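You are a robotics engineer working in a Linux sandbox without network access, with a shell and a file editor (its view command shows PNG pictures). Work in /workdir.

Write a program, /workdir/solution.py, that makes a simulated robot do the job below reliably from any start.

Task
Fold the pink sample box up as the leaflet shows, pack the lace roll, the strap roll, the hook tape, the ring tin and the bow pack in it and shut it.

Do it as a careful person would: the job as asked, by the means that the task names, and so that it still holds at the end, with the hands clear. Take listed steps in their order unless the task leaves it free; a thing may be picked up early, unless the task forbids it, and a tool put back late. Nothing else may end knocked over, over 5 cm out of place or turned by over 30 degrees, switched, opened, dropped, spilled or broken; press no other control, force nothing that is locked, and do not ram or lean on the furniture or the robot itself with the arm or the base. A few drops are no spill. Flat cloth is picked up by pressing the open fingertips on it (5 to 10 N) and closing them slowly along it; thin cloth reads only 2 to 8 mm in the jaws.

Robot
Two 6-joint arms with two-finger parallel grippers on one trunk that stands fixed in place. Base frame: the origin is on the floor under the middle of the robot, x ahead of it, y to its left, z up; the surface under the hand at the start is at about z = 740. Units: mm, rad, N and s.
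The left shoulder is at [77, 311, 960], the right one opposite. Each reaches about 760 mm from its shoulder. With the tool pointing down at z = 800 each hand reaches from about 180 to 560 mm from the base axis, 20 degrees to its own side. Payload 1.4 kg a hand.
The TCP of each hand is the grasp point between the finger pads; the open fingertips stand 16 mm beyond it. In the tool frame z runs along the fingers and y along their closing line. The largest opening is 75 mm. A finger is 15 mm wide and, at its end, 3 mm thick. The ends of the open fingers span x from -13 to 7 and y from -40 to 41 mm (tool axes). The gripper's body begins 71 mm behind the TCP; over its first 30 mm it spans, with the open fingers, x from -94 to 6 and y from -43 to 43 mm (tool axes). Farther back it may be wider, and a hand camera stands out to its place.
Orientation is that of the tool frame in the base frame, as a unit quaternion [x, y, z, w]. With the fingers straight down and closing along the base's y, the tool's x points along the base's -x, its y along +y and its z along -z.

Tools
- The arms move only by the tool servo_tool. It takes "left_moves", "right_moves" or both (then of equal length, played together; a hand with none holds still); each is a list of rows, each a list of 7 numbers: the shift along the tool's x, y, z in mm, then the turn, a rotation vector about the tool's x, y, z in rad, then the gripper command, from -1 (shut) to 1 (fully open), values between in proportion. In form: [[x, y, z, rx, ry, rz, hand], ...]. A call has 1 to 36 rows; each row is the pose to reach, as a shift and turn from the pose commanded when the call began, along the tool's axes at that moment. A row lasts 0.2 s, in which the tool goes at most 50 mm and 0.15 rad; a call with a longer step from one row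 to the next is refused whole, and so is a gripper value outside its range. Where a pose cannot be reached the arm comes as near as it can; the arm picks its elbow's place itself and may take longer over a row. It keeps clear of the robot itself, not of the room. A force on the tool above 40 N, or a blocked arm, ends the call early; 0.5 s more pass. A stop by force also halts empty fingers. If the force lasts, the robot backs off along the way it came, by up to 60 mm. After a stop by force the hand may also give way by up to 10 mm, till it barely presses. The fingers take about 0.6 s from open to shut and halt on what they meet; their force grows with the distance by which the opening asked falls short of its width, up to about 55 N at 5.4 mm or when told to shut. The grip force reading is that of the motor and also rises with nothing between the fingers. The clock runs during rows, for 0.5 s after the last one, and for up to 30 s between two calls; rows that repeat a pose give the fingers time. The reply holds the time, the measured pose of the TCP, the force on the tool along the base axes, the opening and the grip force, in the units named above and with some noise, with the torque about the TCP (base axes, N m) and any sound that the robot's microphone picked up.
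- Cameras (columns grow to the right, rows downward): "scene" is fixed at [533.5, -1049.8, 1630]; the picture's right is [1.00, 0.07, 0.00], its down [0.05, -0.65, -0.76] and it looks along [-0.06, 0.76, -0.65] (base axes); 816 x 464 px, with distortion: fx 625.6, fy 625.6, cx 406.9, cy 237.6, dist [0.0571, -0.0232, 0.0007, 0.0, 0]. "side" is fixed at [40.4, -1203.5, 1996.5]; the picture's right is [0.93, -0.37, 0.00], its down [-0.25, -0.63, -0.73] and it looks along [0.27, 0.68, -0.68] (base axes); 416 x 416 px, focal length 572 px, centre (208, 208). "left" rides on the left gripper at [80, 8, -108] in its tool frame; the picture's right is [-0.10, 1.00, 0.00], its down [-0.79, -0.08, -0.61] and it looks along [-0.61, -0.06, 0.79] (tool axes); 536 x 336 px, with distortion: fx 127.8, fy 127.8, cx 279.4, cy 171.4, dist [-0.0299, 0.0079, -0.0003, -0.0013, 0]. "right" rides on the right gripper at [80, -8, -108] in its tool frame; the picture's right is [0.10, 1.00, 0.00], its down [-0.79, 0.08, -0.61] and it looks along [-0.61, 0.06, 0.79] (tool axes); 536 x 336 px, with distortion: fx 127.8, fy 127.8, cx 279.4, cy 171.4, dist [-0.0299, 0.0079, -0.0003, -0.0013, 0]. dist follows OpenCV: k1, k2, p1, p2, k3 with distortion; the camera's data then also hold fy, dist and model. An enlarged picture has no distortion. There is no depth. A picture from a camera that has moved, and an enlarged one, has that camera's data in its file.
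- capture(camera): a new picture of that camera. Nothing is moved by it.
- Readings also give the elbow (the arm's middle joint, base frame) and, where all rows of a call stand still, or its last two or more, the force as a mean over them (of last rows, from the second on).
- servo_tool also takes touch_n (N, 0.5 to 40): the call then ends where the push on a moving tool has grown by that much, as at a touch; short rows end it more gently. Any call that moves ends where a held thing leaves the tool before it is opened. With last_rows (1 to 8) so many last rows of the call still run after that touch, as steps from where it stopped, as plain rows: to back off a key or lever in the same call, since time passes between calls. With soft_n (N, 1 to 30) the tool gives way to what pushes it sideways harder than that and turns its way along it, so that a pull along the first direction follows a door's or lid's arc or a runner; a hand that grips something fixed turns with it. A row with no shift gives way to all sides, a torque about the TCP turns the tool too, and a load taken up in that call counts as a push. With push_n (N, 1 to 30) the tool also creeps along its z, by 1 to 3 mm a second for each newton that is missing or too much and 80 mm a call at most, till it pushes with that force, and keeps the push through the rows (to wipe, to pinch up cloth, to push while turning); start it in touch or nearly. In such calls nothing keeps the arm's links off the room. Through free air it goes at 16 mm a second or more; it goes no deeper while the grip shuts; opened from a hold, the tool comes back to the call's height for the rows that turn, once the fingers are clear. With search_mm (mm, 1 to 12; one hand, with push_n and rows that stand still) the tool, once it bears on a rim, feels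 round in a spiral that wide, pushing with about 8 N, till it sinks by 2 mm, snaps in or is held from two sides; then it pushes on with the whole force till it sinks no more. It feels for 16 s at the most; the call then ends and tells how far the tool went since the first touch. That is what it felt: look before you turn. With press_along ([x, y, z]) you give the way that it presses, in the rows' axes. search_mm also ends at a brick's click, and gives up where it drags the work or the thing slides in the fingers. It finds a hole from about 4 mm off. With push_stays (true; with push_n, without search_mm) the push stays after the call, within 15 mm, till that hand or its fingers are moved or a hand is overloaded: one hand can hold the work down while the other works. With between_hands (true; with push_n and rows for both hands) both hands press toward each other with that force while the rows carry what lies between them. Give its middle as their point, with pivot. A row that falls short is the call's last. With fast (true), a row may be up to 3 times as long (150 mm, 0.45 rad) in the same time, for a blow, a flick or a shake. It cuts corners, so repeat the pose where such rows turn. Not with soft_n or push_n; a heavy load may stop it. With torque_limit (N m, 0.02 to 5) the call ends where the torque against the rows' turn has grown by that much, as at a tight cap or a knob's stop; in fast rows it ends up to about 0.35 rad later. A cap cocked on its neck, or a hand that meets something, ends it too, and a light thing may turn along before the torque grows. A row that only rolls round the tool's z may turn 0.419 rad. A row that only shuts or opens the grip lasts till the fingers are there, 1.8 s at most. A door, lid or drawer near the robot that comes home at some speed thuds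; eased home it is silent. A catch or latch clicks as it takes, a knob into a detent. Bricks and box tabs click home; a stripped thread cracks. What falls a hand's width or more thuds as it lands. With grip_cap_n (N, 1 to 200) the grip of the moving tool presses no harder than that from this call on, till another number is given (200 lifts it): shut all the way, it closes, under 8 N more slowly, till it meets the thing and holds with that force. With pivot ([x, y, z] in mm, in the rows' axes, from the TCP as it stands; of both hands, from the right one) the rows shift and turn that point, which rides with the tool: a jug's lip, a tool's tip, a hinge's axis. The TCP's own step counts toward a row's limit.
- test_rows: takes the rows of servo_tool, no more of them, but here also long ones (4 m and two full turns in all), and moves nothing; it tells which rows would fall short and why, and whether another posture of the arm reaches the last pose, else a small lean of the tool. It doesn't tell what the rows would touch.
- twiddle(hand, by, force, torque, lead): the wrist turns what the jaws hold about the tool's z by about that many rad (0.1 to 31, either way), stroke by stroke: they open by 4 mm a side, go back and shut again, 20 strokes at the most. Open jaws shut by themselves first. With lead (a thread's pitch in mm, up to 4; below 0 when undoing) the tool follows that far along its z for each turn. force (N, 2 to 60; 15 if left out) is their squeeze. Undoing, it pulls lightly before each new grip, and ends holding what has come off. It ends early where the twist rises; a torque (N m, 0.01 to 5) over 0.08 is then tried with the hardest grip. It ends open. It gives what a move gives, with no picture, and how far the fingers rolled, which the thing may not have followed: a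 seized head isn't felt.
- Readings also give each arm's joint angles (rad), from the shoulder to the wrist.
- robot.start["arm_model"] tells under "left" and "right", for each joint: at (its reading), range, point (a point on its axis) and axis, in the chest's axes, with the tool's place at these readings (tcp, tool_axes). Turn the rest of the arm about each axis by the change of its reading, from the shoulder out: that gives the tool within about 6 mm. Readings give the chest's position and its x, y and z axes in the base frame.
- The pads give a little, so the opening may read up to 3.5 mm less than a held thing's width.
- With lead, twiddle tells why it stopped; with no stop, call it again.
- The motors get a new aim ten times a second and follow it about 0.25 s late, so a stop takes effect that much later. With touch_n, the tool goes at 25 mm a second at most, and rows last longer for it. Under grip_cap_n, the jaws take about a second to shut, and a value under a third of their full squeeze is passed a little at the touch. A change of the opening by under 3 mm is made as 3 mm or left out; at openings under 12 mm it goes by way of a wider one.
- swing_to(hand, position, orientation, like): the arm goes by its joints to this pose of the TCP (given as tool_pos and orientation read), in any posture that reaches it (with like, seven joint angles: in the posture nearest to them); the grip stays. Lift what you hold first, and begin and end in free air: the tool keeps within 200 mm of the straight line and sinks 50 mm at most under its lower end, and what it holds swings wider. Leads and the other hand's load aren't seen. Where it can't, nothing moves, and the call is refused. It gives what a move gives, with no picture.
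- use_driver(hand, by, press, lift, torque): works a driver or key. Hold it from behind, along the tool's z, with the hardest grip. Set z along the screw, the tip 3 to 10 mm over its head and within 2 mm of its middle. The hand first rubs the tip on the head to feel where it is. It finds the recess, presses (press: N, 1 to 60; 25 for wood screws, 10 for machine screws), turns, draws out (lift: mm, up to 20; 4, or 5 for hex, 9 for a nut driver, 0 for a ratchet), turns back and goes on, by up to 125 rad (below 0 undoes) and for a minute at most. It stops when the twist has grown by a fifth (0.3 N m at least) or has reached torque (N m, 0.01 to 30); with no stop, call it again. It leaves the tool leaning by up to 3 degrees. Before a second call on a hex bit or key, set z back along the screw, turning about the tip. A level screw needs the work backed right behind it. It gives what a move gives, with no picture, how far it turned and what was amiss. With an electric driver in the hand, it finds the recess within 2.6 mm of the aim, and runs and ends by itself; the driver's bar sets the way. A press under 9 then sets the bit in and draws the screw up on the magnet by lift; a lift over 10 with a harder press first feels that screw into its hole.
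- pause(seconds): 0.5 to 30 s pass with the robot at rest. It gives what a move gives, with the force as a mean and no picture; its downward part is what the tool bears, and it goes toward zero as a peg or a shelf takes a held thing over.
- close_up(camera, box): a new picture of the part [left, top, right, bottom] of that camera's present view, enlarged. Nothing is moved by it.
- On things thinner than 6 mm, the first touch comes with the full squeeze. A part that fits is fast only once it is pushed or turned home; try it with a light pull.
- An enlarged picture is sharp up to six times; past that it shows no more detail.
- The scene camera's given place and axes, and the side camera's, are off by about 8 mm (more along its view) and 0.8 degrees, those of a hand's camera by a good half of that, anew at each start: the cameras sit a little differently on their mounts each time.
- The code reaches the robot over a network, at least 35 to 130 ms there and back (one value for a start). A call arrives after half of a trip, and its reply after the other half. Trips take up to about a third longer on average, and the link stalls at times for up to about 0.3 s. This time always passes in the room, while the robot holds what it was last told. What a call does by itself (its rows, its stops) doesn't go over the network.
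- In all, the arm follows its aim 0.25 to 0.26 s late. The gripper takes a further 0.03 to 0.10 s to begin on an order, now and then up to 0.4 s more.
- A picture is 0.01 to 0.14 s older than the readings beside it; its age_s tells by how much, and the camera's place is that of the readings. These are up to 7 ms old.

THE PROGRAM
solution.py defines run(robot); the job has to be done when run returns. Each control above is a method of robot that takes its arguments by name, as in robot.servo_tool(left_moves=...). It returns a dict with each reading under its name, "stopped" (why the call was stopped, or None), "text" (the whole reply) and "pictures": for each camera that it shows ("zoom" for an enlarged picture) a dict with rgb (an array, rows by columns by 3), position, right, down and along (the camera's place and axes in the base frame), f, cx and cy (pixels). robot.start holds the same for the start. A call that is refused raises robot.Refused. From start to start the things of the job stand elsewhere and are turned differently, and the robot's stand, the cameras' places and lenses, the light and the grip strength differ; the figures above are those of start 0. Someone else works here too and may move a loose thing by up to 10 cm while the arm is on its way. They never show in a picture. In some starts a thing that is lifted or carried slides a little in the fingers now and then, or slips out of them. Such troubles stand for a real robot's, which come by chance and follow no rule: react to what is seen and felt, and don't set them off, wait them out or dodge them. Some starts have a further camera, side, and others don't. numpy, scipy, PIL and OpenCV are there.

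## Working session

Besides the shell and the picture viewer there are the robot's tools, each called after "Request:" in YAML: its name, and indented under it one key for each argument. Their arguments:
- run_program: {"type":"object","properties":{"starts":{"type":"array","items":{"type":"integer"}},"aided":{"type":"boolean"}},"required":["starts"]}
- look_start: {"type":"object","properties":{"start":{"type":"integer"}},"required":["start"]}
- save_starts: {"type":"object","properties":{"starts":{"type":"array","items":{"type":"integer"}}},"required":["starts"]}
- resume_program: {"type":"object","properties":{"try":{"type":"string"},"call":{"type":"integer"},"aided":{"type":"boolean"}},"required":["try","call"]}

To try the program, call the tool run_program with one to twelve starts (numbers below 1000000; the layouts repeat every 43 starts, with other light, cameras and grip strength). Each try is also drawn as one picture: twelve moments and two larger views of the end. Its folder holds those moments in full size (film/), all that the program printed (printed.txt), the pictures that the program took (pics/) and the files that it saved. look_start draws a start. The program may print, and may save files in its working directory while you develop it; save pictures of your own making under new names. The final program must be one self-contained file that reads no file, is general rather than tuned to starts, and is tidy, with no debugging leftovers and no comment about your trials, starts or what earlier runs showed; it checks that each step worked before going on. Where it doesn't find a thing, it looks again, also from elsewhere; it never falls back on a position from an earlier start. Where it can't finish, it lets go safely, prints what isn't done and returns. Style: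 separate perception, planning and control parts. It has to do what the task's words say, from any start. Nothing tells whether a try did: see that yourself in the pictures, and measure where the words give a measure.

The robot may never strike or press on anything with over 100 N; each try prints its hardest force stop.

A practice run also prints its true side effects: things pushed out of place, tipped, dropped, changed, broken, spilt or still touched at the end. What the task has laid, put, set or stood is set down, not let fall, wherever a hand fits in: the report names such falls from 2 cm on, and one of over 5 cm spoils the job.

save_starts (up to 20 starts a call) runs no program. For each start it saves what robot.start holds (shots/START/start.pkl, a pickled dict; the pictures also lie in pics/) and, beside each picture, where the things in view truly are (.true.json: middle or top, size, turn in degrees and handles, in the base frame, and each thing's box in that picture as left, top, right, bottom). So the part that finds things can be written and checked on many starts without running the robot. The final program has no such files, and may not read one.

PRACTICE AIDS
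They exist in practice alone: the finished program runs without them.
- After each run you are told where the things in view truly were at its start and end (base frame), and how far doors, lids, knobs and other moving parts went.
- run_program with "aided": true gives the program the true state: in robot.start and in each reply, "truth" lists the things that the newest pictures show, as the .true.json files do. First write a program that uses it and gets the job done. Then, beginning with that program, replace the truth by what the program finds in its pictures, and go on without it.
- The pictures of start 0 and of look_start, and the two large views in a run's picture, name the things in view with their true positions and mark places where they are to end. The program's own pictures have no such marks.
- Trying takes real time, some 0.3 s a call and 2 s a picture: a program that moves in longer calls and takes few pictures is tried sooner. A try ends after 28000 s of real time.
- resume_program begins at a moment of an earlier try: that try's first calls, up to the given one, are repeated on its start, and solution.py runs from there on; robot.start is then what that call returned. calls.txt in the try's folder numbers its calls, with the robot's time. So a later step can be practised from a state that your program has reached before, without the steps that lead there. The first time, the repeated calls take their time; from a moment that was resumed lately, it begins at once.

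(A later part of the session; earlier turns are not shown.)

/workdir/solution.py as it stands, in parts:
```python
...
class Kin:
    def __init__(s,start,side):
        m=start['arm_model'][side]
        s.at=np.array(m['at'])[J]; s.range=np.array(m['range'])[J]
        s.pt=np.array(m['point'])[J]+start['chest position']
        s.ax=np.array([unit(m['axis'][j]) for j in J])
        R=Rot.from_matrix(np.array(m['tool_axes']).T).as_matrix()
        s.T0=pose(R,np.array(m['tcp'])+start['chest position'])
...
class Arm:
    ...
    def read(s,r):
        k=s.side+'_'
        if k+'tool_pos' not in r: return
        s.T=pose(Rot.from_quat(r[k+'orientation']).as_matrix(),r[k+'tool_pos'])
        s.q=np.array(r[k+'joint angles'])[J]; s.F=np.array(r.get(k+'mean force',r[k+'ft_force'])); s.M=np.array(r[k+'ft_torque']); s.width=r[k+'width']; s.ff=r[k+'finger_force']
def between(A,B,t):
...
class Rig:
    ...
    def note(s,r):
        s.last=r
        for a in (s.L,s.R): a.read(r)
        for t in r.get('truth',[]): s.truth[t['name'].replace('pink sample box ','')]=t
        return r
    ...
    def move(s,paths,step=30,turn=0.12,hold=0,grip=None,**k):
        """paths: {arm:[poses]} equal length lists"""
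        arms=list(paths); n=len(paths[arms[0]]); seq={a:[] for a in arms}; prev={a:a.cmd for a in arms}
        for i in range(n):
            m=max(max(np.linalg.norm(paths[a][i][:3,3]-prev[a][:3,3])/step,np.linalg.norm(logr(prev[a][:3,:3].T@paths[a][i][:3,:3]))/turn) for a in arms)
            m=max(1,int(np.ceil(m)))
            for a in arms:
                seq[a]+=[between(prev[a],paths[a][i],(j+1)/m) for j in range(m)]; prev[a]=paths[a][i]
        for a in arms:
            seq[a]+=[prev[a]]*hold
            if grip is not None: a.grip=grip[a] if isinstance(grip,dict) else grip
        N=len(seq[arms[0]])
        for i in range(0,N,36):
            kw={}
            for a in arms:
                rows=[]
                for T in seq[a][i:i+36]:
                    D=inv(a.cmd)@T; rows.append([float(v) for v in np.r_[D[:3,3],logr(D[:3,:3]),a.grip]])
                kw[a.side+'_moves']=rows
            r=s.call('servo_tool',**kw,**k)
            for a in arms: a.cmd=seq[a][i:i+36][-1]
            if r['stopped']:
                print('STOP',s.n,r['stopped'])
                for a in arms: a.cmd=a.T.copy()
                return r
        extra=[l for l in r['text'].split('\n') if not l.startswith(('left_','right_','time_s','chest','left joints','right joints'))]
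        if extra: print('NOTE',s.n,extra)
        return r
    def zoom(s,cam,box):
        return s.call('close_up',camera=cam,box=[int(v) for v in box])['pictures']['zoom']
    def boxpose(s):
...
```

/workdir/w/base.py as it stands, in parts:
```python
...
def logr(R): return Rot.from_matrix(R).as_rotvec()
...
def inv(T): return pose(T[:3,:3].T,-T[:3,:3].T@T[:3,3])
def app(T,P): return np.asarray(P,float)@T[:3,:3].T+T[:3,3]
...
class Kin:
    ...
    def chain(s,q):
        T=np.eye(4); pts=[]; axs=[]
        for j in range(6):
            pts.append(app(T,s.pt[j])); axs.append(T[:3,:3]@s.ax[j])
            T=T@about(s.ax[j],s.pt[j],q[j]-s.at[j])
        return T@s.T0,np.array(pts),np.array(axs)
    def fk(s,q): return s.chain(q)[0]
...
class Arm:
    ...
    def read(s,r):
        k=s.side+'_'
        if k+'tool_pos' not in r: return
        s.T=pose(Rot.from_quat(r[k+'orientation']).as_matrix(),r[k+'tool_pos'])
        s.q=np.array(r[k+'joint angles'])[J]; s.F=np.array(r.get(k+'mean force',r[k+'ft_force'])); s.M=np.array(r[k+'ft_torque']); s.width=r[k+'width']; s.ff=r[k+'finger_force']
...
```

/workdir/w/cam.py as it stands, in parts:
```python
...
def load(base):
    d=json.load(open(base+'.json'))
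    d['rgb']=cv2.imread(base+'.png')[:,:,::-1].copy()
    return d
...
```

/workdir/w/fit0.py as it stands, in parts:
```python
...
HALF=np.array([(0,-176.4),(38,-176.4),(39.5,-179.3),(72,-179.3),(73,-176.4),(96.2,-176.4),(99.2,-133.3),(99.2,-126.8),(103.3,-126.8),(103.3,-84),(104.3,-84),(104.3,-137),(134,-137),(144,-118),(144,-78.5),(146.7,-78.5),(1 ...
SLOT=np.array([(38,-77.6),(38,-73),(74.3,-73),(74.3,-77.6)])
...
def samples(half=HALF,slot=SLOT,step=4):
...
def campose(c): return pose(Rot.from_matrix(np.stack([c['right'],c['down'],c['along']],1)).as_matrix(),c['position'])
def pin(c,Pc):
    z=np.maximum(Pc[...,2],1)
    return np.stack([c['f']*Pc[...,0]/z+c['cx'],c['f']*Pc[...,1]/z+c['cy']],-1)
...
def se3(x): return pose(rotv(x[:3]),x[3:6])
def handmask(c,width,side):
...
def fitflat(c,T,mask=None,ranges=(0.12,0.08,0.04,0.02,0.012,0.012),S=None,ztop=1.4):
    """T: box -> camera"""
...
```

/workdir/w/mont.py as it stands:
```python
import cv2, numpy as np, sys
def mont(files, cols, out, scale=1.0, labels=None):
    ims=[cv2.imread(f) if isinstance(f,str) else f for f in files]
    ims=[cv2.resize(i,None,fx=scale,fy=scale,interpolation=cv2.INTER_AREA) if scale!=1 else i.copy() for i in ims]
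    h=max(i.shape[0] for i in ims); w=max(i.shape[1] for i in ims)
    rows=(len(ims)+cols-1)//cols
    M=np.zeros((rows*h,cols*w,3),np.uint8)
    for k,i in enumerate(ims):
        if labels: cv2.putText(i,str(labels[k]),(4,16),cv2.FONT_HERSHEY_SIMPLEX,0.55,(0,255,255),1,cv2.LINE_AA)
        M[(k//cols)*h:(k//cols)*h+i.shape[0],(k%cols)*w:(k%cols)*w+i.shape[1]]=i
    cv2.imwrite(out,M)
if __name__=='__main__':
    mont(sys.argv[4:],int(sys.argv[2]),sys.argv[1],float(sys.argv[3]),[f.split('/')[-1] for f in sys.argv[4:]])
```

View /workdir/w/m.png

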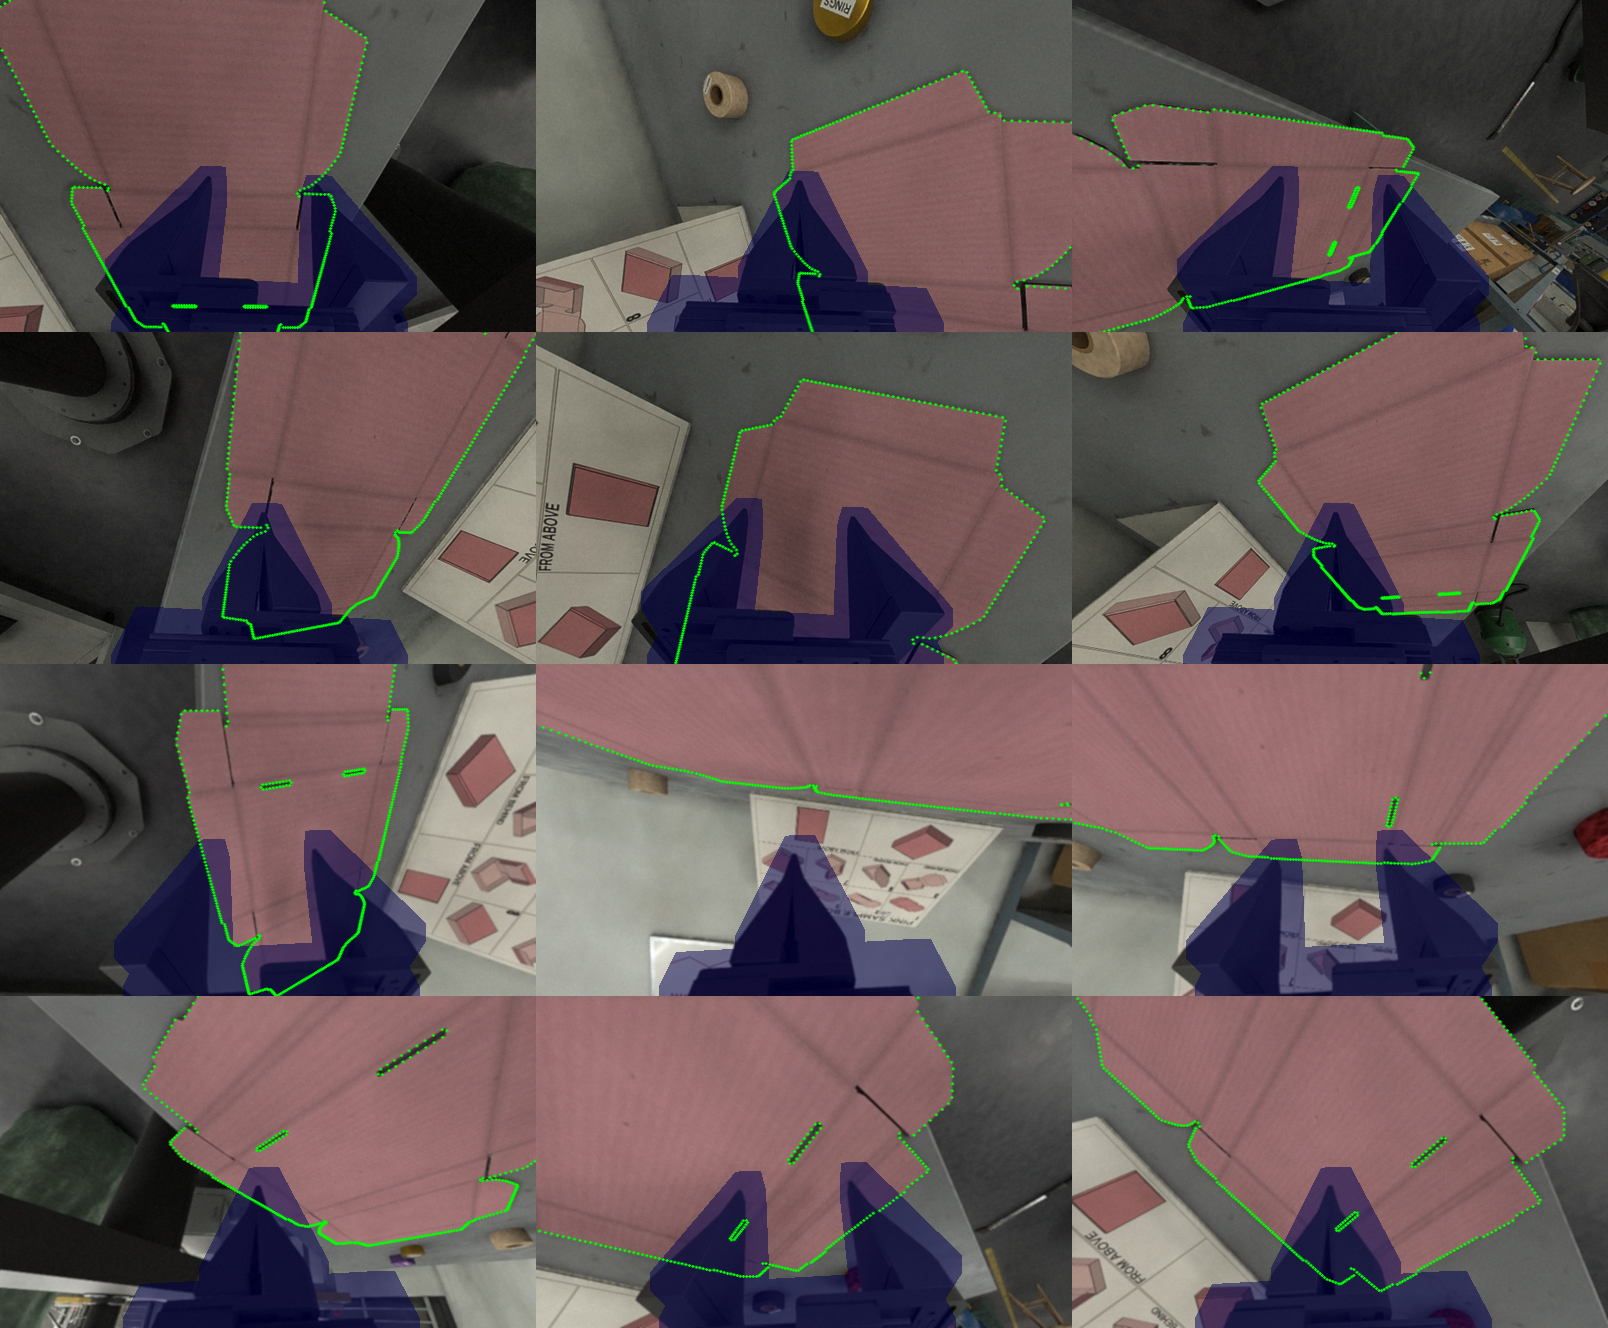

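```bash
cd /workdir; cat > w/o3.py <<'E'
import sys; sys.path.insert(0,'w')
from base import *
exec(open('w/fit0.py').read())
D=pickle.load(open('w/cal0.pkl','rb')); B=D['B'].copy(); B[2,3]=741.4
# refine outline by alternating
V=np.r_[HALF,SLOT]; nh=len(HALF)
for it in range(6):
    S=samples(V[:nh],V[nh:],3); P,N,I=S
    A=[];b=[]
    for d in D['data']:
        c=d['c']; T,info=fitflat(c,d['Tcb'],handmask(c,d['w'],d['side']),(0.012,0.012),S); d['Tcb']=T; d['info']=info
        P3=np.c_[P,np.full(len(P),1.4)]; u=pin(c,app(T,P3)); ok=info['ok']
        gx=((pin(c,app(T,P3+[1,0,0]))-u)*info['n']).sum(1); gy=((pin(c,app(T,P3+[0,1,0]))-u)*info['n']).sum(1)
        for k,r in zip(np.where(ok)[0],info['r']):
            w=1/np.sqrt(1+(r/0.4)**2); row=np.zeros((len(V),2)); i,j,t,sg=I[k]
            row[int(i)]+=(1-t)*np.array([gx[k]*sg,gy[k]]); row[int(j)]+=t*np.array([gx[k]*sg,gy[k]])
            A.append(row.ravel()*w); b.append(-r*w)
    A=np.array(A); b=np.array(b)
    x=np.linalg.solve(A.T@A+np.eye(A.shape[1])*2,A.T@b).reshape(-1,2); x[[0,nh-1],0]=0
    V=V+x; print(it,np.std(b))
print(np.round(V,1).tolist())
for side in ('right','left'):
    kin=Kin(D['start'],side); ds=[d for d in D['data'] if d['side']==side]
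    HE=inv(ds[0]['T'])@campose(ds[0]['c']); print(HE)
    def tau(q):
        T,p,a=kin.chain(q); 
        ms=[(1.5,(p[1]+p[2])/2,1),(1.0,(p[2]+p[3])/2,2),(0.45,p[3],3),(0.4,p[4],4),(0.7,app(T,[-44,0,-100]),5)]
        return np.array([sum(np.dot(a[j],np.cross(c-p[j],[0,0,-9.81*m])) for m,c,l in ms if l>=j) for j in range(6)])/1000
    TA=[tau(d['q']) for d in ds]
    for mode in range(4):
        def f(x):
            r=[]
            for d,t in zip(ds,TA):
                dq=x[:6]+(mode>=1)*x[18:24]*t+(mode>=2)*x[24:30]*np.tanh(t/0.1)+(mode>=3)*x[30:36]*(d['q']-kin.at)
                Tt=se3(x[12:18])@kin.fk(d['q']+dq)
                Tm=B@inv(d['Tcb'])@inv(HE@se3(x[6:12]))
                r.append(np.r_[Tm[:3,3]-Tt[:3,3],150*logr(Tm[:3,:3]@Tt[:3,:3].T)])
            return np.r_[np.ravel(r),x[:6]/0.05,x[6:9]/0.01,x[9:12]/4,x[12:15]/0.005,x[15:18]/2,x[18:]/0.05]
        s=least_squares(f,np.zeros(36),loss='soft_l1'); r=f(s.x)[:180].reshape(-1,6); x=s.x
        print(side,mode,'rms',np.sqrt((r**2).mean(0)),'med',np.median(abs(r),0))
        print('  dq',np.degrees(x[:6]),'he',np.degrees(x[6:9]),x[9:12],'base',np.degrees(x[12:15]),x[15:18]); print('  c',np.degrees(x[18:24]),'bl',np.degrees(x[24:30]),'gain',x[30:]*100)
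E
time python3 w/o3.py
```

```text
0 0.19670511308573668
1 0.1652535125328868
2 0.147453977472829
3 0.13989684794348103
4 0.13696923937495195
5 0.13586016456935368
[[0.0, -176.5], [38.0, -176.5], [39.5, -179.3], [72.0, -179.4], [73.0, -176.5], [95.9, -176.4], [98.8, -133.2], [98.8, -127.6], [103.3, -127.6], [103.3, -84.0], [104.3, -84.0], [104.3, -137.1], [134.5, -137.2], [144.6, -116.9], [144.6, -78.5], [146.5, -78.5], [146.5, 78.5], [144.7, 78.5], [144.6, 110.4], [134.6, 130.6], [104.3, 130.5], [104.3, 82.0], [102.5, 82.0], [102.5, 127.1], [97.9, 127.1], [98.3, 132.0], [111.0, 138.1], [119.9, 148.0], [127.2, 159.6], [134.1, 173.4], [134.2, 258.5], [98.3, 272.8], [98.0, 280.2], [92.4, 280.0], [80.6, 316.3], [0.0, 316.3], [37.7, -77.3], [37.7, -73.0], [74.0, -73.0], [74.0, -77.3]]
[[   0.1    -0.79   -0.61   81.56]
 [   1.      0.08    0.06   -7.24]
 [   0.     -0.61    0.79 -108.21]
 [   0.      0.      0.      1.  ]]
right 0 rms [2.51 1.57 1.98 0.79 1.08 0.3 ] med [0.53 0.66 0.32 0.64 0.31 0.21]
  dq [-0.56  1.59 -0.57 -3.54 -2.6  -1.28] he [-0.26  0.48  0.24] [-0.22  3.58  2.52] base [-0.09 -1.1   0.1 ] [ 1.76 -6.07  0.52]
  c [0. 0. 0. 0. 0. 0.] bl [0. 0. 0. 0. 0. 0.] gain [0. 0. 0. 0. 0. 0.]
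right 1 rms [2.36 1.45 1.93 0.54 1.01 0.31] med [0.41 0.61 0.38 0.22 0.31 0.2 ]
  dq [-0.61  0.1  -0.69 -3.54 -2.57 -1.31] he [-0.22  0.51  0.25] [-0.18  2.85  3.64] base [-0.09 -1.06  0.12] [ 2.15 -5.32 -1.5 ]
  c [0.   0.06 0.14 0.57 1.36 0.  ] bl [0. 0. 0. 0. 0. 0.] gain [0. 0. 0. 0. 0. 0.]
right 2 rms [2.28 1.44 1.92 0.53 0.99 0.31] med [0.47 0.65 0.41 0.22 0.2  0.19]
  dq [-0.62  0.05 -0.31 -3.67 -2.56 -1.3 ] he [-0.22  0.53  0.25] [-0.12  2.84  3.55] base [-0.08 -1.07  0.12] [ 2.27 -5.18 -1.48]
  c [-0.    0.06  0.12  0.16  0.69  0.  ] bl [ 0.    0.05 -0.31  0.34  0.13  0.05] gain [0. 0. 0. 0. 0. 0.]
right 3 rms [2.27 1.23 1.98 0.51 0.99 0.25] med [0.32 0.6  0.34 0.18 0.21 0.22]
  dq [-0.37  0.83 -0.54 -3.9  -2.59 -1.28] he [-0.23  0.53  0.27] [-0.25  3.36  2.85] base [-0.17 -1.01  0.02] [ 0.66 -7.41  0.13]
  c [-0.   -0.06  0.15  0.49  0.19  0.  ] bl [-0.    0.83 -0.54  0.3   0.16  0.  ] gain [-0.88  0.87 -0.07  0.48 -0.33 -0.01]
[[  -0.1    -0.79   -0.61   77.81]
 [   1.     -0.08   -0.06    8.75]
 [  -0.     -0.61    0.79 -107.69]
 [   0.      0.      0.      1.  ]]
left 0 rms [1.02 1.14 0.42 0.55 0.7  0.47] med [0.65 0.76 0.3  0.34 0.29 0.3 ]
  dq [-0.43  0.82  0.56  1.36  0.61  0.19] he [0.78 0.42 0.12] [ 2.91 -3.42  3.35] base [ 0.2  -0.79 -0.24] [19.26  1.22 -1.99]
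  c [0. 0. 0. 0. 0. 0.] bl [0. 0. 0. 0. 0. 0.] gain [0. 0. 0. 0. 0. 0.]
left 1 rms [0.7  0.96 0.39 0.31 0.31 0.43] med [0.43 0.71 0.29 0.21 0.18 0.23]
  dq [-0.44 -0.2  -0.05  1.4   0.69  0.19] he [0.79 0.42 0.12] [ 2.87 -4.53  5.03] base [ 0.16 -0.74 -0.27] [18.77  0.48 -2.77]
  c [ 0.    0.04  0.17  0.84  1.01 -0.  ] bl [0. 0. 0. 0. 0. 0.] gain [0. 0. 0. 0. 0. 0.]
left 2 rms [0.61 0.98 0.38 0.26 0.26 0.43] med [0.33 0.8  0.31 0.19 0.22 0.23]
  dq [-0.44 -0.12  0.06  1.46  0.67  0.19] he [0.79 0.44 0.13] [ 2.92 -4.58  4.95] base [ 0.17 -0.75 -0.26] [18.98  0.61 -3.07]
  c [-0.    0.04  0.12  0.58  0.51 -0.  ] bl [ 0.   -0.12  0.06  0.16  0.09 -0.01] gain [0. 0. 0. 0. 0. 0.]
left 3 rms [0.55 0.7  0.38 0.33 0.3  0.55] med [0.28 0.51 0.36 0.21 0.21 0.35]
  dq [0.18 0.12 0.3  1.19 0.67 0.22] he [0.79 0.45 0.13] [ 2.88 -3.83  4.39] base [ 0.25 -0.59 -0.23] [15.56  2.26 -2.15]
  c [-0.    0.03 -0.    0.67  0.39  0.  ] bl [-0.    0.12  0.3   0.18  0.1   0.02] gain [-0.94 -0.65 -0.56  0.02 -0.03 -0.05]
real	0m32.190s
user	0m32.932s
sys	0m0.068s
```

```bash
cd /workdir; cat > w/base.py <<'E'
import numpy as np, cv2, time, pickle
from scipy.spatial.transform import Rotation as Rot
np.set_printoptions(precision=2,suppress=True,linewidth=200)
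D2R=np.pi/180
def unit(v):
    v=np.asarray(v,float); return v/np.linalg.norm(v)
def rotv(v): return cv2.Rodrigues(np.asarray(v,float))[0]
def logr(R): return Rot.from_matrix(R).as_rotvec()
def pose(R,p):
    T=np.eye(4); T[:3,:3]=R; T[:3,3]=p; return T
def se3(x): return pose(rotv(x[:3]),x[3:6])
def inv(T): return pose(T[:3,:3].T,-T[:3,:3].T@T[:3,3])
def app(T,P): return np.asarray(P,float)@T[:3,:3].T+T[:3,3]
def about(axis,point,a):
    R=rotv(np.asarray(axis,float)*a); p=np.asarray(point,float); return pose(R,p-R@p)
def shifted(T,d): return pose(T[:3,:3],T[:3,3]+d)
def frame(z,x=None,y=None):
    z=unit(z)
    if x is not None:
        x=unit(np.asarray(x,float)-z*np.dot(x,z)); y=np.cross(z,x)
    else:
        y=unit(np.asarray(y,float)-z*np.dot(y,z)); x=np.cross(y,z)
    return np.stack([x,y,z],1)
J=[0,1,3,4,5,6]
class Kin:
    def __init__(s,start,side):
        m=start['arm_model'][side]
        s.at=np.array(m['at'])[J]; s.range=np.array(m['range'])[J]
        s.pt=np.array(m['point'])[J]+start['chest position']
        s.ax=np.array([unit(m['axis'][j]) for j in J])
        R=Rot.from_matrix(np.array(m['tool_axes']).T).as_matrix()
        s.T0=pose(R,np.array(m['tcp'])+start['chest position'])
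        s.sg=np.sign(s.ax[0][2])
        T,p,a=s.chain([0,0,0,0,np.pi/2,0])
        s.o=p[0].copy(); s.sh=p[1]-p[0]; s.l1=np.linalg.norm(p[2]-p[1]); v=p[3]-p[2]; s.l2=np.hypot(v[0],v[2]); s.a2=np.arctan2(v[0],v[2])
        s.l3=p[4][2]-p[3][2]; s.w=app(inv(T),[p[3][0],p[3][1],p[4][2]]); s.Rz=T[:3,:3]; s.s5=np.sign(a[4][0]); s.s6=np.sign(a[5][2])
    def chain(s,q):
        T=np.eye(4); pts=[]; axs=[]
        for j in range(6):
            pts.append(app(T,s.pt[j])); axs.append(T[:3,:3]@s.ax[j])
            T=T@about(s.ax[j],s.pt[j],q[j]-s.at[j])
        return T@s.T0,np.array(pts),np.array(axs)
    def fk(s,q): return s.chain(q)[0]
    def ik(s,G):
        W=app(G,s.w)-s.o; yaw=np.arctan2(W[1],W[0]); R=rotv([0,0,-yaw])@G[:3,:3]@s.Rz.T
        b=np.arcsin(np.clip(-R[1,2],-1,1)); ph=np.arctan2(R[0,2],R[2,2])%(2*np.pi); g=np.arctan2(R[1,0],R[1,1])
        r=np.hypot(W[0],W[1])-s.sh[0]-s.l3*np.sin(ph); h=W[2]-s.sh[2]-s.l3*np.cos(ph)
        c=(r*r+h*h-s.l1**2-s.l2**2)/(2*s.l1*s.l2); e=np.arccos(np.clip(c,-1,1))
        q2=np.arctan2(r,h)-np.arctan2(s.l2*np.sin(e),s.l1+s.l2*np.cos(e)); q3=e-s.a2
        q=np.array([yaw*s.sg,q2,q3,ph-q2-q3,np.pi/2+b*s.s5,g*s.s6])
        m=min(np.min(q-s.range[:,0]),np.min(s.range[:,1]-q))
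        return q,(m if c<1 else min(m,1-c))
    def tau(s,q):
        T,p,a=s.chain(q)
        ms=[(1.5,(p[1]+p[2])/2,1),(1.0,(p[2]+p[3])/2,2),(0.45,p[3],3),(0.4,p[4],4),(0.7,app(T,[-44,0,-100]),5)]
        return np.array([sum(-9.81*m*(a[j][0]*(c-p[j])[1]-a[j][1]*(c-p[j])[0]) for m,c,l in ms if l>=j) for j in range(6)])/1000
class Arm:
    def __init__(s,side,start):
        s.side=side; s.kin=Kin(start,side); s.dq=np.zeros(6); s.flex=np.radians([0,0.05,0.15,0.7,1.1,0]); s.base=np.eye(4)
        s.read(start); s.cmd=s.T.copy(); s.grip=s.width/37.5-1
    def read(s,r):
        k=s.side+'_'
        if k+'tool_pos' not in r: return
        s.T=pose(Rot.from_quat(r[k+'orientation']).as_matrix(),r[k+'tool_pos'])
        s.q=np.array(r[k+'joint angles'])[J]; s.F=np.array(r.get(k+'mean force',r[k+'ft_force'])); s.M=np.array(r[k+'ft_torque']); s.width=r[k+'width']; s.ff=r[k+'finger_force']
    def real(s,T=None):
        q=s.kin.ik(s.T if T is None else T)[0]
        return s.base@s.kin.fk(q+s.dq+s.flex*s.kin.tau(q))
    def joints(s,G):
        q,m=s.kin.ik(inv(s.base)@G); q=q-s.dq; q=q-s.flex*s.kin.tau(q)
        return q,(min(np.min(q-s.kin.range[:,0]),np.min(s.kin.range[:,1]-q)) if m>-0.1 else m)
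    def order(s,G):
        q,m=s.joints(G)
        if m<0: print('UNREACH',s.side,q,G[:3,3])
        return s.kin.fk(q)
def between(A,B,t):
    return pose(A[:3,:3]@rotv(t*logr(A[:3,:3].T@B[:3,:3])),A[:3,3]+t*(B[:3,3]-A[:3,3]))
TIP=np.array([0,0,16.])
def at(Rm,p,tip=TIP): return pose(Rm,np.asarray(p,float)-Rm@tip)
class Rig:
    def __init__(s,robot):
        s.robot=robot; s.L=Arm('left',robot.start) ; s.R=Arm('right',robot.start); s.truth={}; s.note(robot.start); s.n=0
    def note(s,r):
        s.last=r
        for a in (s.L,s.R): a.read(r)
        for t in r.get('truth',[]): s.truth[t['name'].replace('pink sample box ','')]=t
        return r
    def call(s,name,**k):
        s.n+=1
        return s.note(getattr(s.robot,name)(**k))
    def move(s,paths,step=30,turn=0.12,hold=0,grip=None,**k):
        """paths: {arm:[true poses]} equal length lists"""
        arms=list(paths); paths={a:[a.order(G) for G in paths[a]] for a in arms}; n=len(paths[arms[0]]); seq={a:[] for a in arms}; prev={a:a.cmd for a in arms}
        for i in range(n):
            m=max(max(np.linalg.norm(paths[a][i][:3,3]-prev[a][:3,3])/step,np.linalg.norm(logr(prev[a][:3,:3].T@paths[a][i][:3,:3]))/turn) for a in arms)
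            m=max(1,int(np.ceil(m)))
            for a in arms:
                seq[a]+=[between(prev[a],paths[a][i],(j+1)/m) for j in range(m)]; prev[a]=paths[a][i]
        for a in arms:
            seq[a]+=[prev[a]]*hold
            if grip is not None: a.grip=grip[a] if isinstance(grip,dict) else grip
        N=len(seq[arms[0]])
        for i in range(0,N,36):
            kw={}
            for a in arms:
                rows=[]
                for T in seq[a][i:i+36]:
                    D=inv(a.cmd)@T; rows.append([float(v) for v in np.r_[D[:3,3],logr(D[:3,:3]),a.grip]])
                kw[a.side+'_moves']=rows
            r=s.call('servo_tool',**kw,**k)
            for a in arms: a.cmd=seq[a][i:i+36][-1]
            extra=[l for l in r['text'].split('\n') if not l.startswith(('left_','right_','time_s','chest','left joints','right joints'))]
            if extra: print('NOTE',s.n,extra)
            if r['stopped']:
                for a in arms: a.cmd=a.T.copy()
                return r
        return r
    def zoom(s,cam,box):
        return s.call('close_up',camera=cam,box=[int(v) for v in box])['pictures']['zoom']
    def boxpose(s):
        b=s.truth['pink sample box']; return pose(rotv([0,0,np.radians(b['yaw'])]),b['centre'][:2]+[740])
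    def angles(s): return {k:t['now'] for k,t in s.truth.items() if 'now' in t and abs(t['now'])>0.5}
def proj(c,P):
    P=np.asarray(P,float); sh=P.shape[:-1]; P=P.reshape(-1,3)-np.array(c['position'])
    z=P@np.array(c['along']); x=P@np.array(c['right'])/z; y=P@np.array(c['down'])/z
    if c.get('dist') is not None:
        k1,k2,p1,p2,k3=c['dist']; r2=x*x+y*y; g=1+k1*r2+k2*r2**2+k3*r2**3
        x,y=x*g+2*p1*x*y+p2*(r2+2*x*x), y*g+p1*(r2+2*y*y)+2*p2*x*y
    return np.stack([c['f']*x+c['cx'],c.get('fy',c['f'])*y+c['cy']],-1).reshape(sh+(2,))
def look(g,P,half,cam='scene'):
    c=g.robot.start['pictures'].get(cam) or g.cams[cam]
    u,v=proj(c,P); h=half*c['f']/np.linalg.norm(np.array(P)-c['position'])
    H,W=c['rgb'].shape[:2]
    return g.zoom(cam,[max(0,u-h),max(0,v-h),min(W,u+h),min(H,v+h)])
def cal0(g):
    g.R.dq=np.radians([-0.61,0.1,-0.69,-3.54,-2.57,-1.31]); g.R.base=se3(np.r_[np.radians([-0.09,-1.06,0.12]),2.15,-5.32,-1.5]); g.R.flex=np.radians([0,0.06,0.14,0.57,1.36,0])
    g.L.dq=np.radians([-0.44,-0.2,-0.05,1.4,0.69,0.19]); g.L.base=se3(np.r_[np.radians([0.16,-0.74,-0.27]),18.77,0.48,-2.77]); g.L.flex=np.radians([0,0.04,0.17,0.84,1.01,0])
def rep(g,A,B,tag='',tip=TIP):
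    Bi=inv(B)
    print(g.n,tag,'tip',app(Bi@A.real(),tip),'cmd',app(Bi@A.real(A.cmd),tip),'F',Bi[:3,:3]@A.F,g.angles(),g.truth['pink sample box']['centre'],g.truth['pink sample box']['yaw'],g.truth['pink sample box']['tilt'])
E
python3 - <<'E'
import sys; sys.path.insert(0,'w')
from base import *
s=pickle.load(open('shots/1/start.pkl','rb'))
for side in ('left','right'):
    k=Kin(s,side); print(k.sh,k.l1,k.l2,k.a2,k.l3,k.w)
    for q in ([0.3,0.5,1.2,0.6,1.1,0.7],[-0.5,1.0,0.5,-0.4,2.1,-1.7]):
        T=k.fk(q); qq,m=k.ik(T); print(qq,m,(k.fk(qq)-T)[:3,3])
E
cat > w/e3.py <<'E'
def run(robot):
    g=Rig(robot); cal0(g); B=g.boxpose(); L,R=g.L,g.R
    RL=frame(B[:3,:3]@[-0.2,0.5,-1],x=[-0.5,1,0])
    RL=B[:3,:3]@frame([-0.2,0.5,-1],x=[0.7,-1,0])
    P=lambda Rm,x,y,z,tip=TIP: at(Rm,app(B,[x,y,z]),tip)
    g.move({L:[P(RL,30,-30,60),P(RL,30,-30,15)]},grip=-1,hold=2); rep(g,L,B)
    for z in (10,6,3,0,-3,-6,-9,-12):
        g.move({L:[P(RL,30,-30,z)]},step=5,hold=2); rep(g,L,B)
    # right: vertical, flat face toward the card
    RR=B[:3,:3]@frame([-0.35,-0.0,-1],y=[1,0,0])
    if R.joints(P(RR,160,50,0))[1]<0: RR=B[:3,:3]@frame([-0.35,-0.0,-1],y=[-1,0,0])
    print(R.joints(P(RR,160,50,0)))
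    g.move({R:[P(RR,158,50,60),P(RR,158,50,12)]},grip=-1,hold=2); rep(g,R,B)
    for z in (6,3,0,-3):
        g.move({R:[P(RR,158,50,z)]},step=5,hold=2); rep(g,R,B)
    look(g,app(B,[140,50,20]),100)
    for x in (152,148,144,140,136):
        g.move({R:[P(RR,x,50,-2)]},step=3,hold=2); rep(g,R,B)
    g.zoom('right',[200,100,360,200])
    for a in (5,10,15,20,30,45,60,75,90):
        r=33
        g.move({R:[P(RR,104+r*np.cos(a*D2R),50,r*np.sin(a*D2R)*1.2)]},step=3,hold=1); look(g,app(B,[120,50,20]),100); rep(g,R,B,a)
    g.move({R:[P(RR,170,50,50)]},step=10,hold=1); look(g,app(B,[120,50,20]),100); rep(g,R,B)
E
cat w/base.py w/e3.py > solution.py
```

```text
[19.99 -0.02 40.9 ] 263.99971590893813 252.25354126535944 -0.24033830509571005 73.99706422405552 [ -44.01    0.02 -166.29]
[0.3 0.5 1.2 0.6 1.1 0.7] 0.9357337942421255 [-0.   -0.03  0.01]
[-0.5  1.   0.5 -0.4  2.1 -1.7] 0.35946958590127354 [-0.02 -0.    0.  ]
[19.95  0.02 40.9 ] 263.99676134377125 252.21722050956203 -0.24003762013810528 73.94243056648475 [ -43.98    0.01 -166.29]
[0.3 0.5 1.2 0.6 1.1 0.7] 0.935773949228146 [ 0.    0.06 -0.  ]
[-0.5  1.   0.5 -0.4  2.1 -1.7] 0.3593851371626169 [ 0.02 -0.    0.01]
```

Request:
run_program:
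  starts: [0]
  aided: true

```text
start 0: the program ran to its end; ended at 45 s after 41 calls; force stops 0; side effects: trim box is still touched; picture: runs/008_start0/film.png
truly, at the start (base frame, mm): pink sample box middle [466.0, 69.0, 741.0], turned -167.0 degrees; lace roll middle [466.0, 343.0, 752.0], turned 137.0 degrees; pink sample box inside top [467.0, 67.0, 743.0], turned -167.0 degrees; strap roll middle [613.0, 293.0, 749.0], turned 169.0 degrees; hook tape middle [696.0, -281.0, 754.0], turned 41.0 degrees; ring tin middle [546.0, -323.0, 750.0], turned -33.0 degrees; bow pack middle [530.0, -407.0, 751.0], turned -65.0 degrees; pink sample box right lid wing middle [400.0, -158.0, 741.0], turned to 0.0 degrees (shut 90.0, open 0.0); pink sample box right back ear middle [368.0, -60.0, 741.0], turned to 0.0 degrees (shut 90.0, open 0.0); pink sample box lid middle [511.0, -130.0, 741.0], turned to 0.0 degrees (shut 90.0, open 0.0); pink sample box lid flap middle [532.0, -222.0, 741.0], turned to 0.0 degrees (shut 90.0, open 0.0); pink sample box back wall middle [489.0, -33.0, 741.0], turned to -0.0 degrees (shut 90.0, open 0.0); pink sample box right side middle [345.0, 41.0, 741.0], turned to 0.0 degrees (shut 90.0, open 0.0); pink sample box inner wall middle [432.0, 220.0, 741.0], turned to 0.0 degrees (shut 90.0, open 0.0); pink sample box left lid wing middle [623.0, -107.0, 741.0], turned to 0.0 degrees (shut 90.0, open 0.0); pink sample box wall top middle [438.0, 196.0, 741.0], turned to -0.0 degrees (shut 90.0, open 0.0)
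truly, at the end (base frame, mm): pink sample box middle [471.0, 66.0, 741.0], turned -167.0 degrees; lace roll middle [466.0, 343.0, 752.0], turned 137.0 degrees; pink sample box inside top [471.0, 64.0, 743.0], turned -167.0 degrees; strap roll middle [613.0, 293.0, 749.0], turned 169.0 degrees; hook tape middle [696.0, -281.0, 754.0], turned 41.0 degrees; ring tin middle [546.0, -323.0, 750.0], turned -33.0 degrees; bow pack middle [530.0, -407.0, 751.0], turned -65.0 degrees; pink sample box front wall middle [448.0, 168.0, 742.0], turned to 0.0 degrees (shut 90.0, open 0.0); pink sample box right side middle [350.0, 39.0, 742.0], turned to 0.0 degrees (shut 90.0, open 0.0); pink sample box wall top middle [442.0, 193.0, 742.0], turned to -0.0 degrees (shut 90.0, open 0.0); pink sample box right back ear middle [373.0, -63.0, 742.0], turned to 0.0 degrees (shut 90.0, open 0.0); pink sample box right front ear middle [326.0, 143.0, 742.0], turned to 0.0 degrees (shut 90.0, open 0.0); pink sample box inner wall middle [436.0, 218.0, 742.0], turned to -0.0 degrees (shut 90.0, open 0.0); pink sample box back wall middle [494.0, -36.0, 741.0], turned to 0.0 degrees (shut 90.0, open 0.0); pink sample box left side middle [592.0, 93.0, 742.0], turned to 0.0 degrees (shut 90.0, open 0.0); pink sample box left front ear middle [568.0, 197.0, 742.0], turned to 0.0 degrees (shut 90.0, open 0.0)
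truly, parts that move: pink sample box right lid wing turns from 90 (shut) to 0 (open) degrees: 0 at the start, 0 to 0 on the way, 0 at the end; pink sample box right back ear turns from 90 (shut) to 0 (open) degrees: 0 at the start, 0 to 0 on the way, 0 at the end; pink sample box lid turns from 90 (shut) to 0 (open) degrees: 0 at the start, 0 to 0 on the way, 0 at the end; pink sample box lid flap turns from 90 (shut) to 0 (open) degrees: 0 at the start, 0 to 0 on the way, 0 at the end; pink sample box back wall turns from 90 (shut) to 0 (open) degrees: -0 at the start, -0 to -0 on the way, 0 at the end; pink sample box right side turns from 90 (shut) to 0 (open) degrees: 0 at the start, 0 to 0 on the way, 0 at the end; pink sample box inner wall turns from 90 (shut) to 0 (open) degrees: 0 at the start, 0 to 0 on the way, -0 at the end; pink sample box left lid wing turns from 90 (shut) to 0 (open) degrees: 0 at the start, 0 to 0 on the way, 0 at the end
, 741.0] -167.0 0
(array([ 1.  ,  0.68,  1.94,  0.34,  1.83, -0.81]), np.float64(1.1178264414264445))
10  tip [157.24  48.46  12.2 ] cmd [158.18  50.08  11.89] F [-0.43 -0.01  1.45] {} [469.0, 67.0, 741.0] -167.0 0
11  tip [157.35  48.63   6.95] cmd [158.19  50.08   5.89] F [0.55 0.75 1.57] {} [469.0, 67.0, 741.0] -167.0 0
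12  tip [157.51  48.6    4.55] cmd [158.19  50.08   2.89] F [0.02 0.05 1.35] {} [469.0, 67.0, 741.0] -167.0 0
13  tip [157.48  49.24   1.86] cmd [158.19  50.08  -0.11] F [ 0.49 -0.42  2.17] {} [469.0, 67.0, 741.0] -167.0 0
14  tip [157.68  49.19   1.76] cmd [158.19  50.08  -3.11] F [ 0.66 -0.13  3.51] {} [469.0, 66.0, 741.0] -167.0 0
16  tip [156.69  49.98   1.69] cmd [152.19  50.08  -2.11] F [3.72 1.23 3.43] {} [469.0, 66.0, 741.0] -167.0 0
17  tip [152.81  50.54   1.84] cmd [148.19  50.08  -2.11] F [3.88 2.61 2.84] {} [469.0, 66.0, 741.0] -167.0 0
18  tip [152.56  50.55   1.78] cmd [144.19  50.08  -2.11] F [5.76 1.5  4.  ] {} [469.0, 66.0, 741.0] -167.0 0
19  tip [152.21  50.55   1.55] cmd [140.2   50.08  -2.12] F [6.89 1.66 5.24] {} [469.0, 66.0, 741.0] -167.0 0
20  tip [152.01  50.48   1.49] cmd [136.2   50.08  -2.12] F [6.99 0.93 5.87] {} [469.0, 66.0, 741.0] -167.0 0
23 5 tip [151.82  50.5    1.81] cmd [137.07  50.08   3.34] F [ 1.72 -1.42  0.3 ] {} [469.0, 66.0, 741.0] -167.0 0
25 10 tip [143.8   50.37   3.11] cmd [136.69  50.08   6.76] F [ 1.7   1.15 -0.8 ] {} [470.0, 66.0, 741.0] -167.0 0
27 15 tip [142.43  50.44   4.52] cmd [136.07  50.08  10.13] F [-0.31 -0.44 -1.  ] {} [471.0, 66.0, 741.0] -167.0 0
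29 20 tip [139.4   49.04   8.65] cmd [135.2   50.08  13.43] F [ 0.43 -1.23 -1.  ] {} [471.0, 66.0, 741.0] -167.0 0
31 30 tip [135.68  48.75  15.33] cmd [132.77  50.07  19.68] F [-0.13 -0.58 -0.4 ] {} [471.0, 66.0, 741.0] -167.0 0
33 45 tip [130.09  49.98  24.24] cmd [127.53  50.07  27.89] F [3.8  3.13 0.7 ] {} [471.0, 66.0, 741.0] -167.0 0
35 60 tip [122.98  49.15  31.79] cmd [120.69  50.07  34.18] F [-0.04 -0.61 -0.6 ] {} [471.0, 66.0, 741.0] -167.0 0
37 75 tip [115.18  49.14  37.53] cmd [112.74  50.06  38.13] F [ 0.92 -0.01  0.7 ] {} [471.0, 66.0, 741.0] -167.0 0
NOTE 38 ['right hand out of reach, approached as far as the arm can: row 2 (row 2: the arm would meet the other arm; short by 6.0 mm and 0.0 rad)']
39 90 tip [115.18  49.14  37.53] cmd [104.2   50.06  39.48] F [1.1  0.77 0.4 ] {} [471.0, 66.0, 741.0] -167.0 0
41  tip [179.49  49.3   45.84] cmd [170.17  50.07  49.9 ] F [-1.19 -1.16 -0.9 ] {} [471.0, 66.0, 741.0] -167.0 0
```

```bash
cd /workdir; head -10 runs/008_start0/printed.txt; python3 w/mont.py w/m.png 3 0.8 runs/008_start0/pics/0{15,21,22,24,26,40}*.png
```

```text
1  tip [ 27.73 -30.9   16.78] cmd [ 30.23 -30.12  14.89] F [-0.03  0.03  1.73] {} [466.0, 69.0, 741.0] -167.0 0
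2  tip [ 28.63 -30.62  12.83] cmd [ 30.23 -30.12   9.89] F [-0.19 -0.09  1.21] {} [466.0, 69.0, 741.0] -167.0 0
3  tip [ 28.72 -30.75   7.9 ] cmd [ 30.23 -30.12   5.89] F [ 0.63 -0.62  1.23] {} [466.0, 69.0, 741.0] -167.0 0
4  tip [ 28.99 -29.91   6.51] cmd [ 30.23 -30.12   2.89] F [-0.35 -0.41  2.48] {} [466.0, 69.0, 741.0] -167.0 0
5  tip [ 28.79 -29.86   6.21] cmd [ 30.23 -30.12  -0.11] F [ 0.63 -0.88  4.3 ] {} [466.0, 69.0, 741.0] -167.0 0
6  tip [ 28.37 -29.76   5.81] cmd [ 30.23 -30.12  -3.11] F [ 1.57 -1.43  5.72] {} [467.0, 68.0, 741.0] -167.0 0
7  tip [ 28.14 -29.35   5.51] cmd [ 30.23 -30.12  -6.1 ] F [ 2.76 -2.57  7.49] {} [467.0, 68.0, 741.0] -167.0 0
8  tip [ 27.3  -28.29   5.1 ] cmd [ 30.23 -30.12  -9.1 ] F [ 3.07 -3.06  9.11] {} [468.0, 67.0, 741.0] -167.0 0
9  tip [ 26.32 -27.73   4.99] cmd [ 30.23 -30.12 -12.1 ] F [ 3.98 -3.85 10.57] {} [469.0, 67.0, 741.0] -167.0 0
(array([ 1.  ,  0.68,  1.94,  0.34,  1.83, -0.81]), np.float64(1.1178264414264445))[ WARN:0@0.006] global loadsave.cpp:275 findDecoder imread_('runs/008_start0/pics/015*.png'): can't open/read file: check file path/integrity
[ WARN:0@0.006] global loadsave.cpp:275 findDecoder imread_('runs/008_start0/pics/021*.png'): can't open/read file: check file path/integrity
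[ WARN:0@0.006] global loadsave.cpp:275 findDecoder imread_('runs/008_start0/pics/022*.png'): can't open/read file: check file path/integrity
[ WARN:0@0.006] global loadsave.cpp:275 findDecoder imread_('runs/008_start0/pics/024*.png'): can't open/read file: check file path/integrity
[ WARN:0@0.011] global loadsave.cpp:275 findDecoder imread_('runs/008_start0/pics/040*.png'): can't open/read file: check file path/integrity
Traceback (most recent call last):
  File "/workdir/w/mont.py", line 13, in <module>
    mont(sys.argv[4:],int(sys.argv[2]),sys.argv[1],float(sys.argv[3]),[f.split('/')[-1] for f in sys.argv[4:]])
    ~~~~^^^^^^^^^^^^^^^^^^^^^^^^^^^^^^^^^^^^^^^^^^^^^^^^^^^^^^^^^^^^^^^^^^^^^^^^^^^^^^^^^^^^^^^^^^^^^^^^^^^^^^^
  File "/workdir/w/mont.py", line 4, in mont
    ims=[cv2.resize(i,None,fx=scale,fy=scale,interpolation=cv2.INTER_AREA) if scale!=1 else i.copy() for i in ims]
         ~~~~~~~~~~^^^^^^^^^^^^^^^^^^^^^^^^^^^^^^^^^^^^^^^^^^^^^^^^^^^^^^^
cv2.error: OpenCV(4.12.0) /io/opencv/modules/imgproc/src/resize.cpp:4208: error: (-215:Assertion failed) !ssize.empty() in function 'resize'
```

View /workdir/w/m.png

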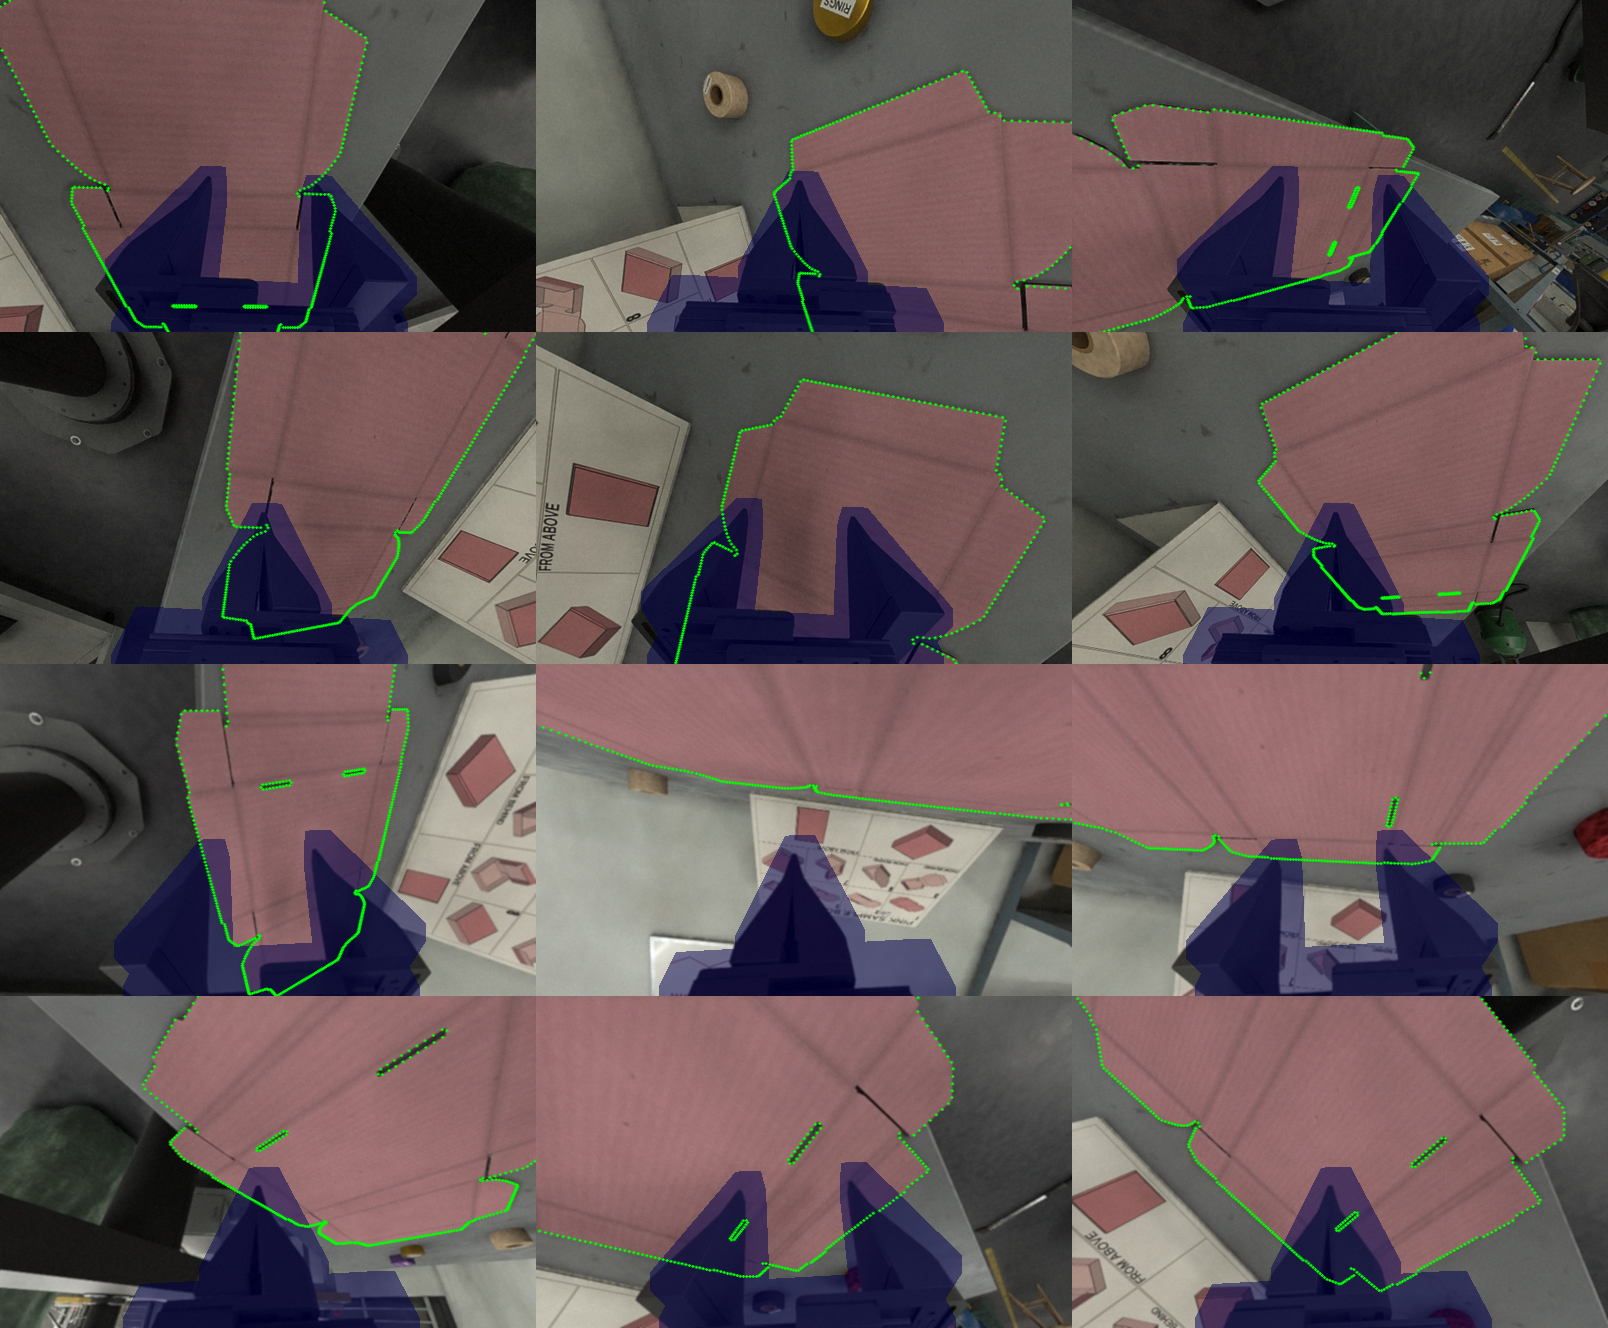

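```bash
cd /workdir; cat > w/v.py <<'E'
import sys,glob,os; sys.path.insert(0,'/workdir/w')
from mont import *
# v.py run cols scale indices(python slice list)
r=sys.argv[1]; runs=sorted(glob.glob('/workdir/runs/*'))
d=runs[int(r)] if r.startswith('-') else glob.glob('/workdir/runs/%03d_*'%int(r))[0]
pat=os.environ.get('P','pics/*.png')
fs=[f for f in sorted(glob.glob(d+'/'+pat)) if not os.path.basename(f).startswith('000_') or 'P' in os.environ]
sel=[]
for a in sys.argv[4:] or [':']:
    sel+=eval('fs[%s]'%a) if ':' in a else [fs[int(a)]]
g=float(os.environ.get('G',1.3)); sc=float(sys.argv[3])
ims=[np.clip(cv2.imread(f)*g,0,255).astype(np.uint8) for f in sel]
mont(ims,int(sys.argv[2]),'/workdir/w/m.png',sc,[os.path.basename(f)[:-4] for f in sel]); print(d,len(fs))
E
python3 w/v.py -1 2 0.8 0 1 2 3
```

```text
/workdir/runs/008_start0 12
```

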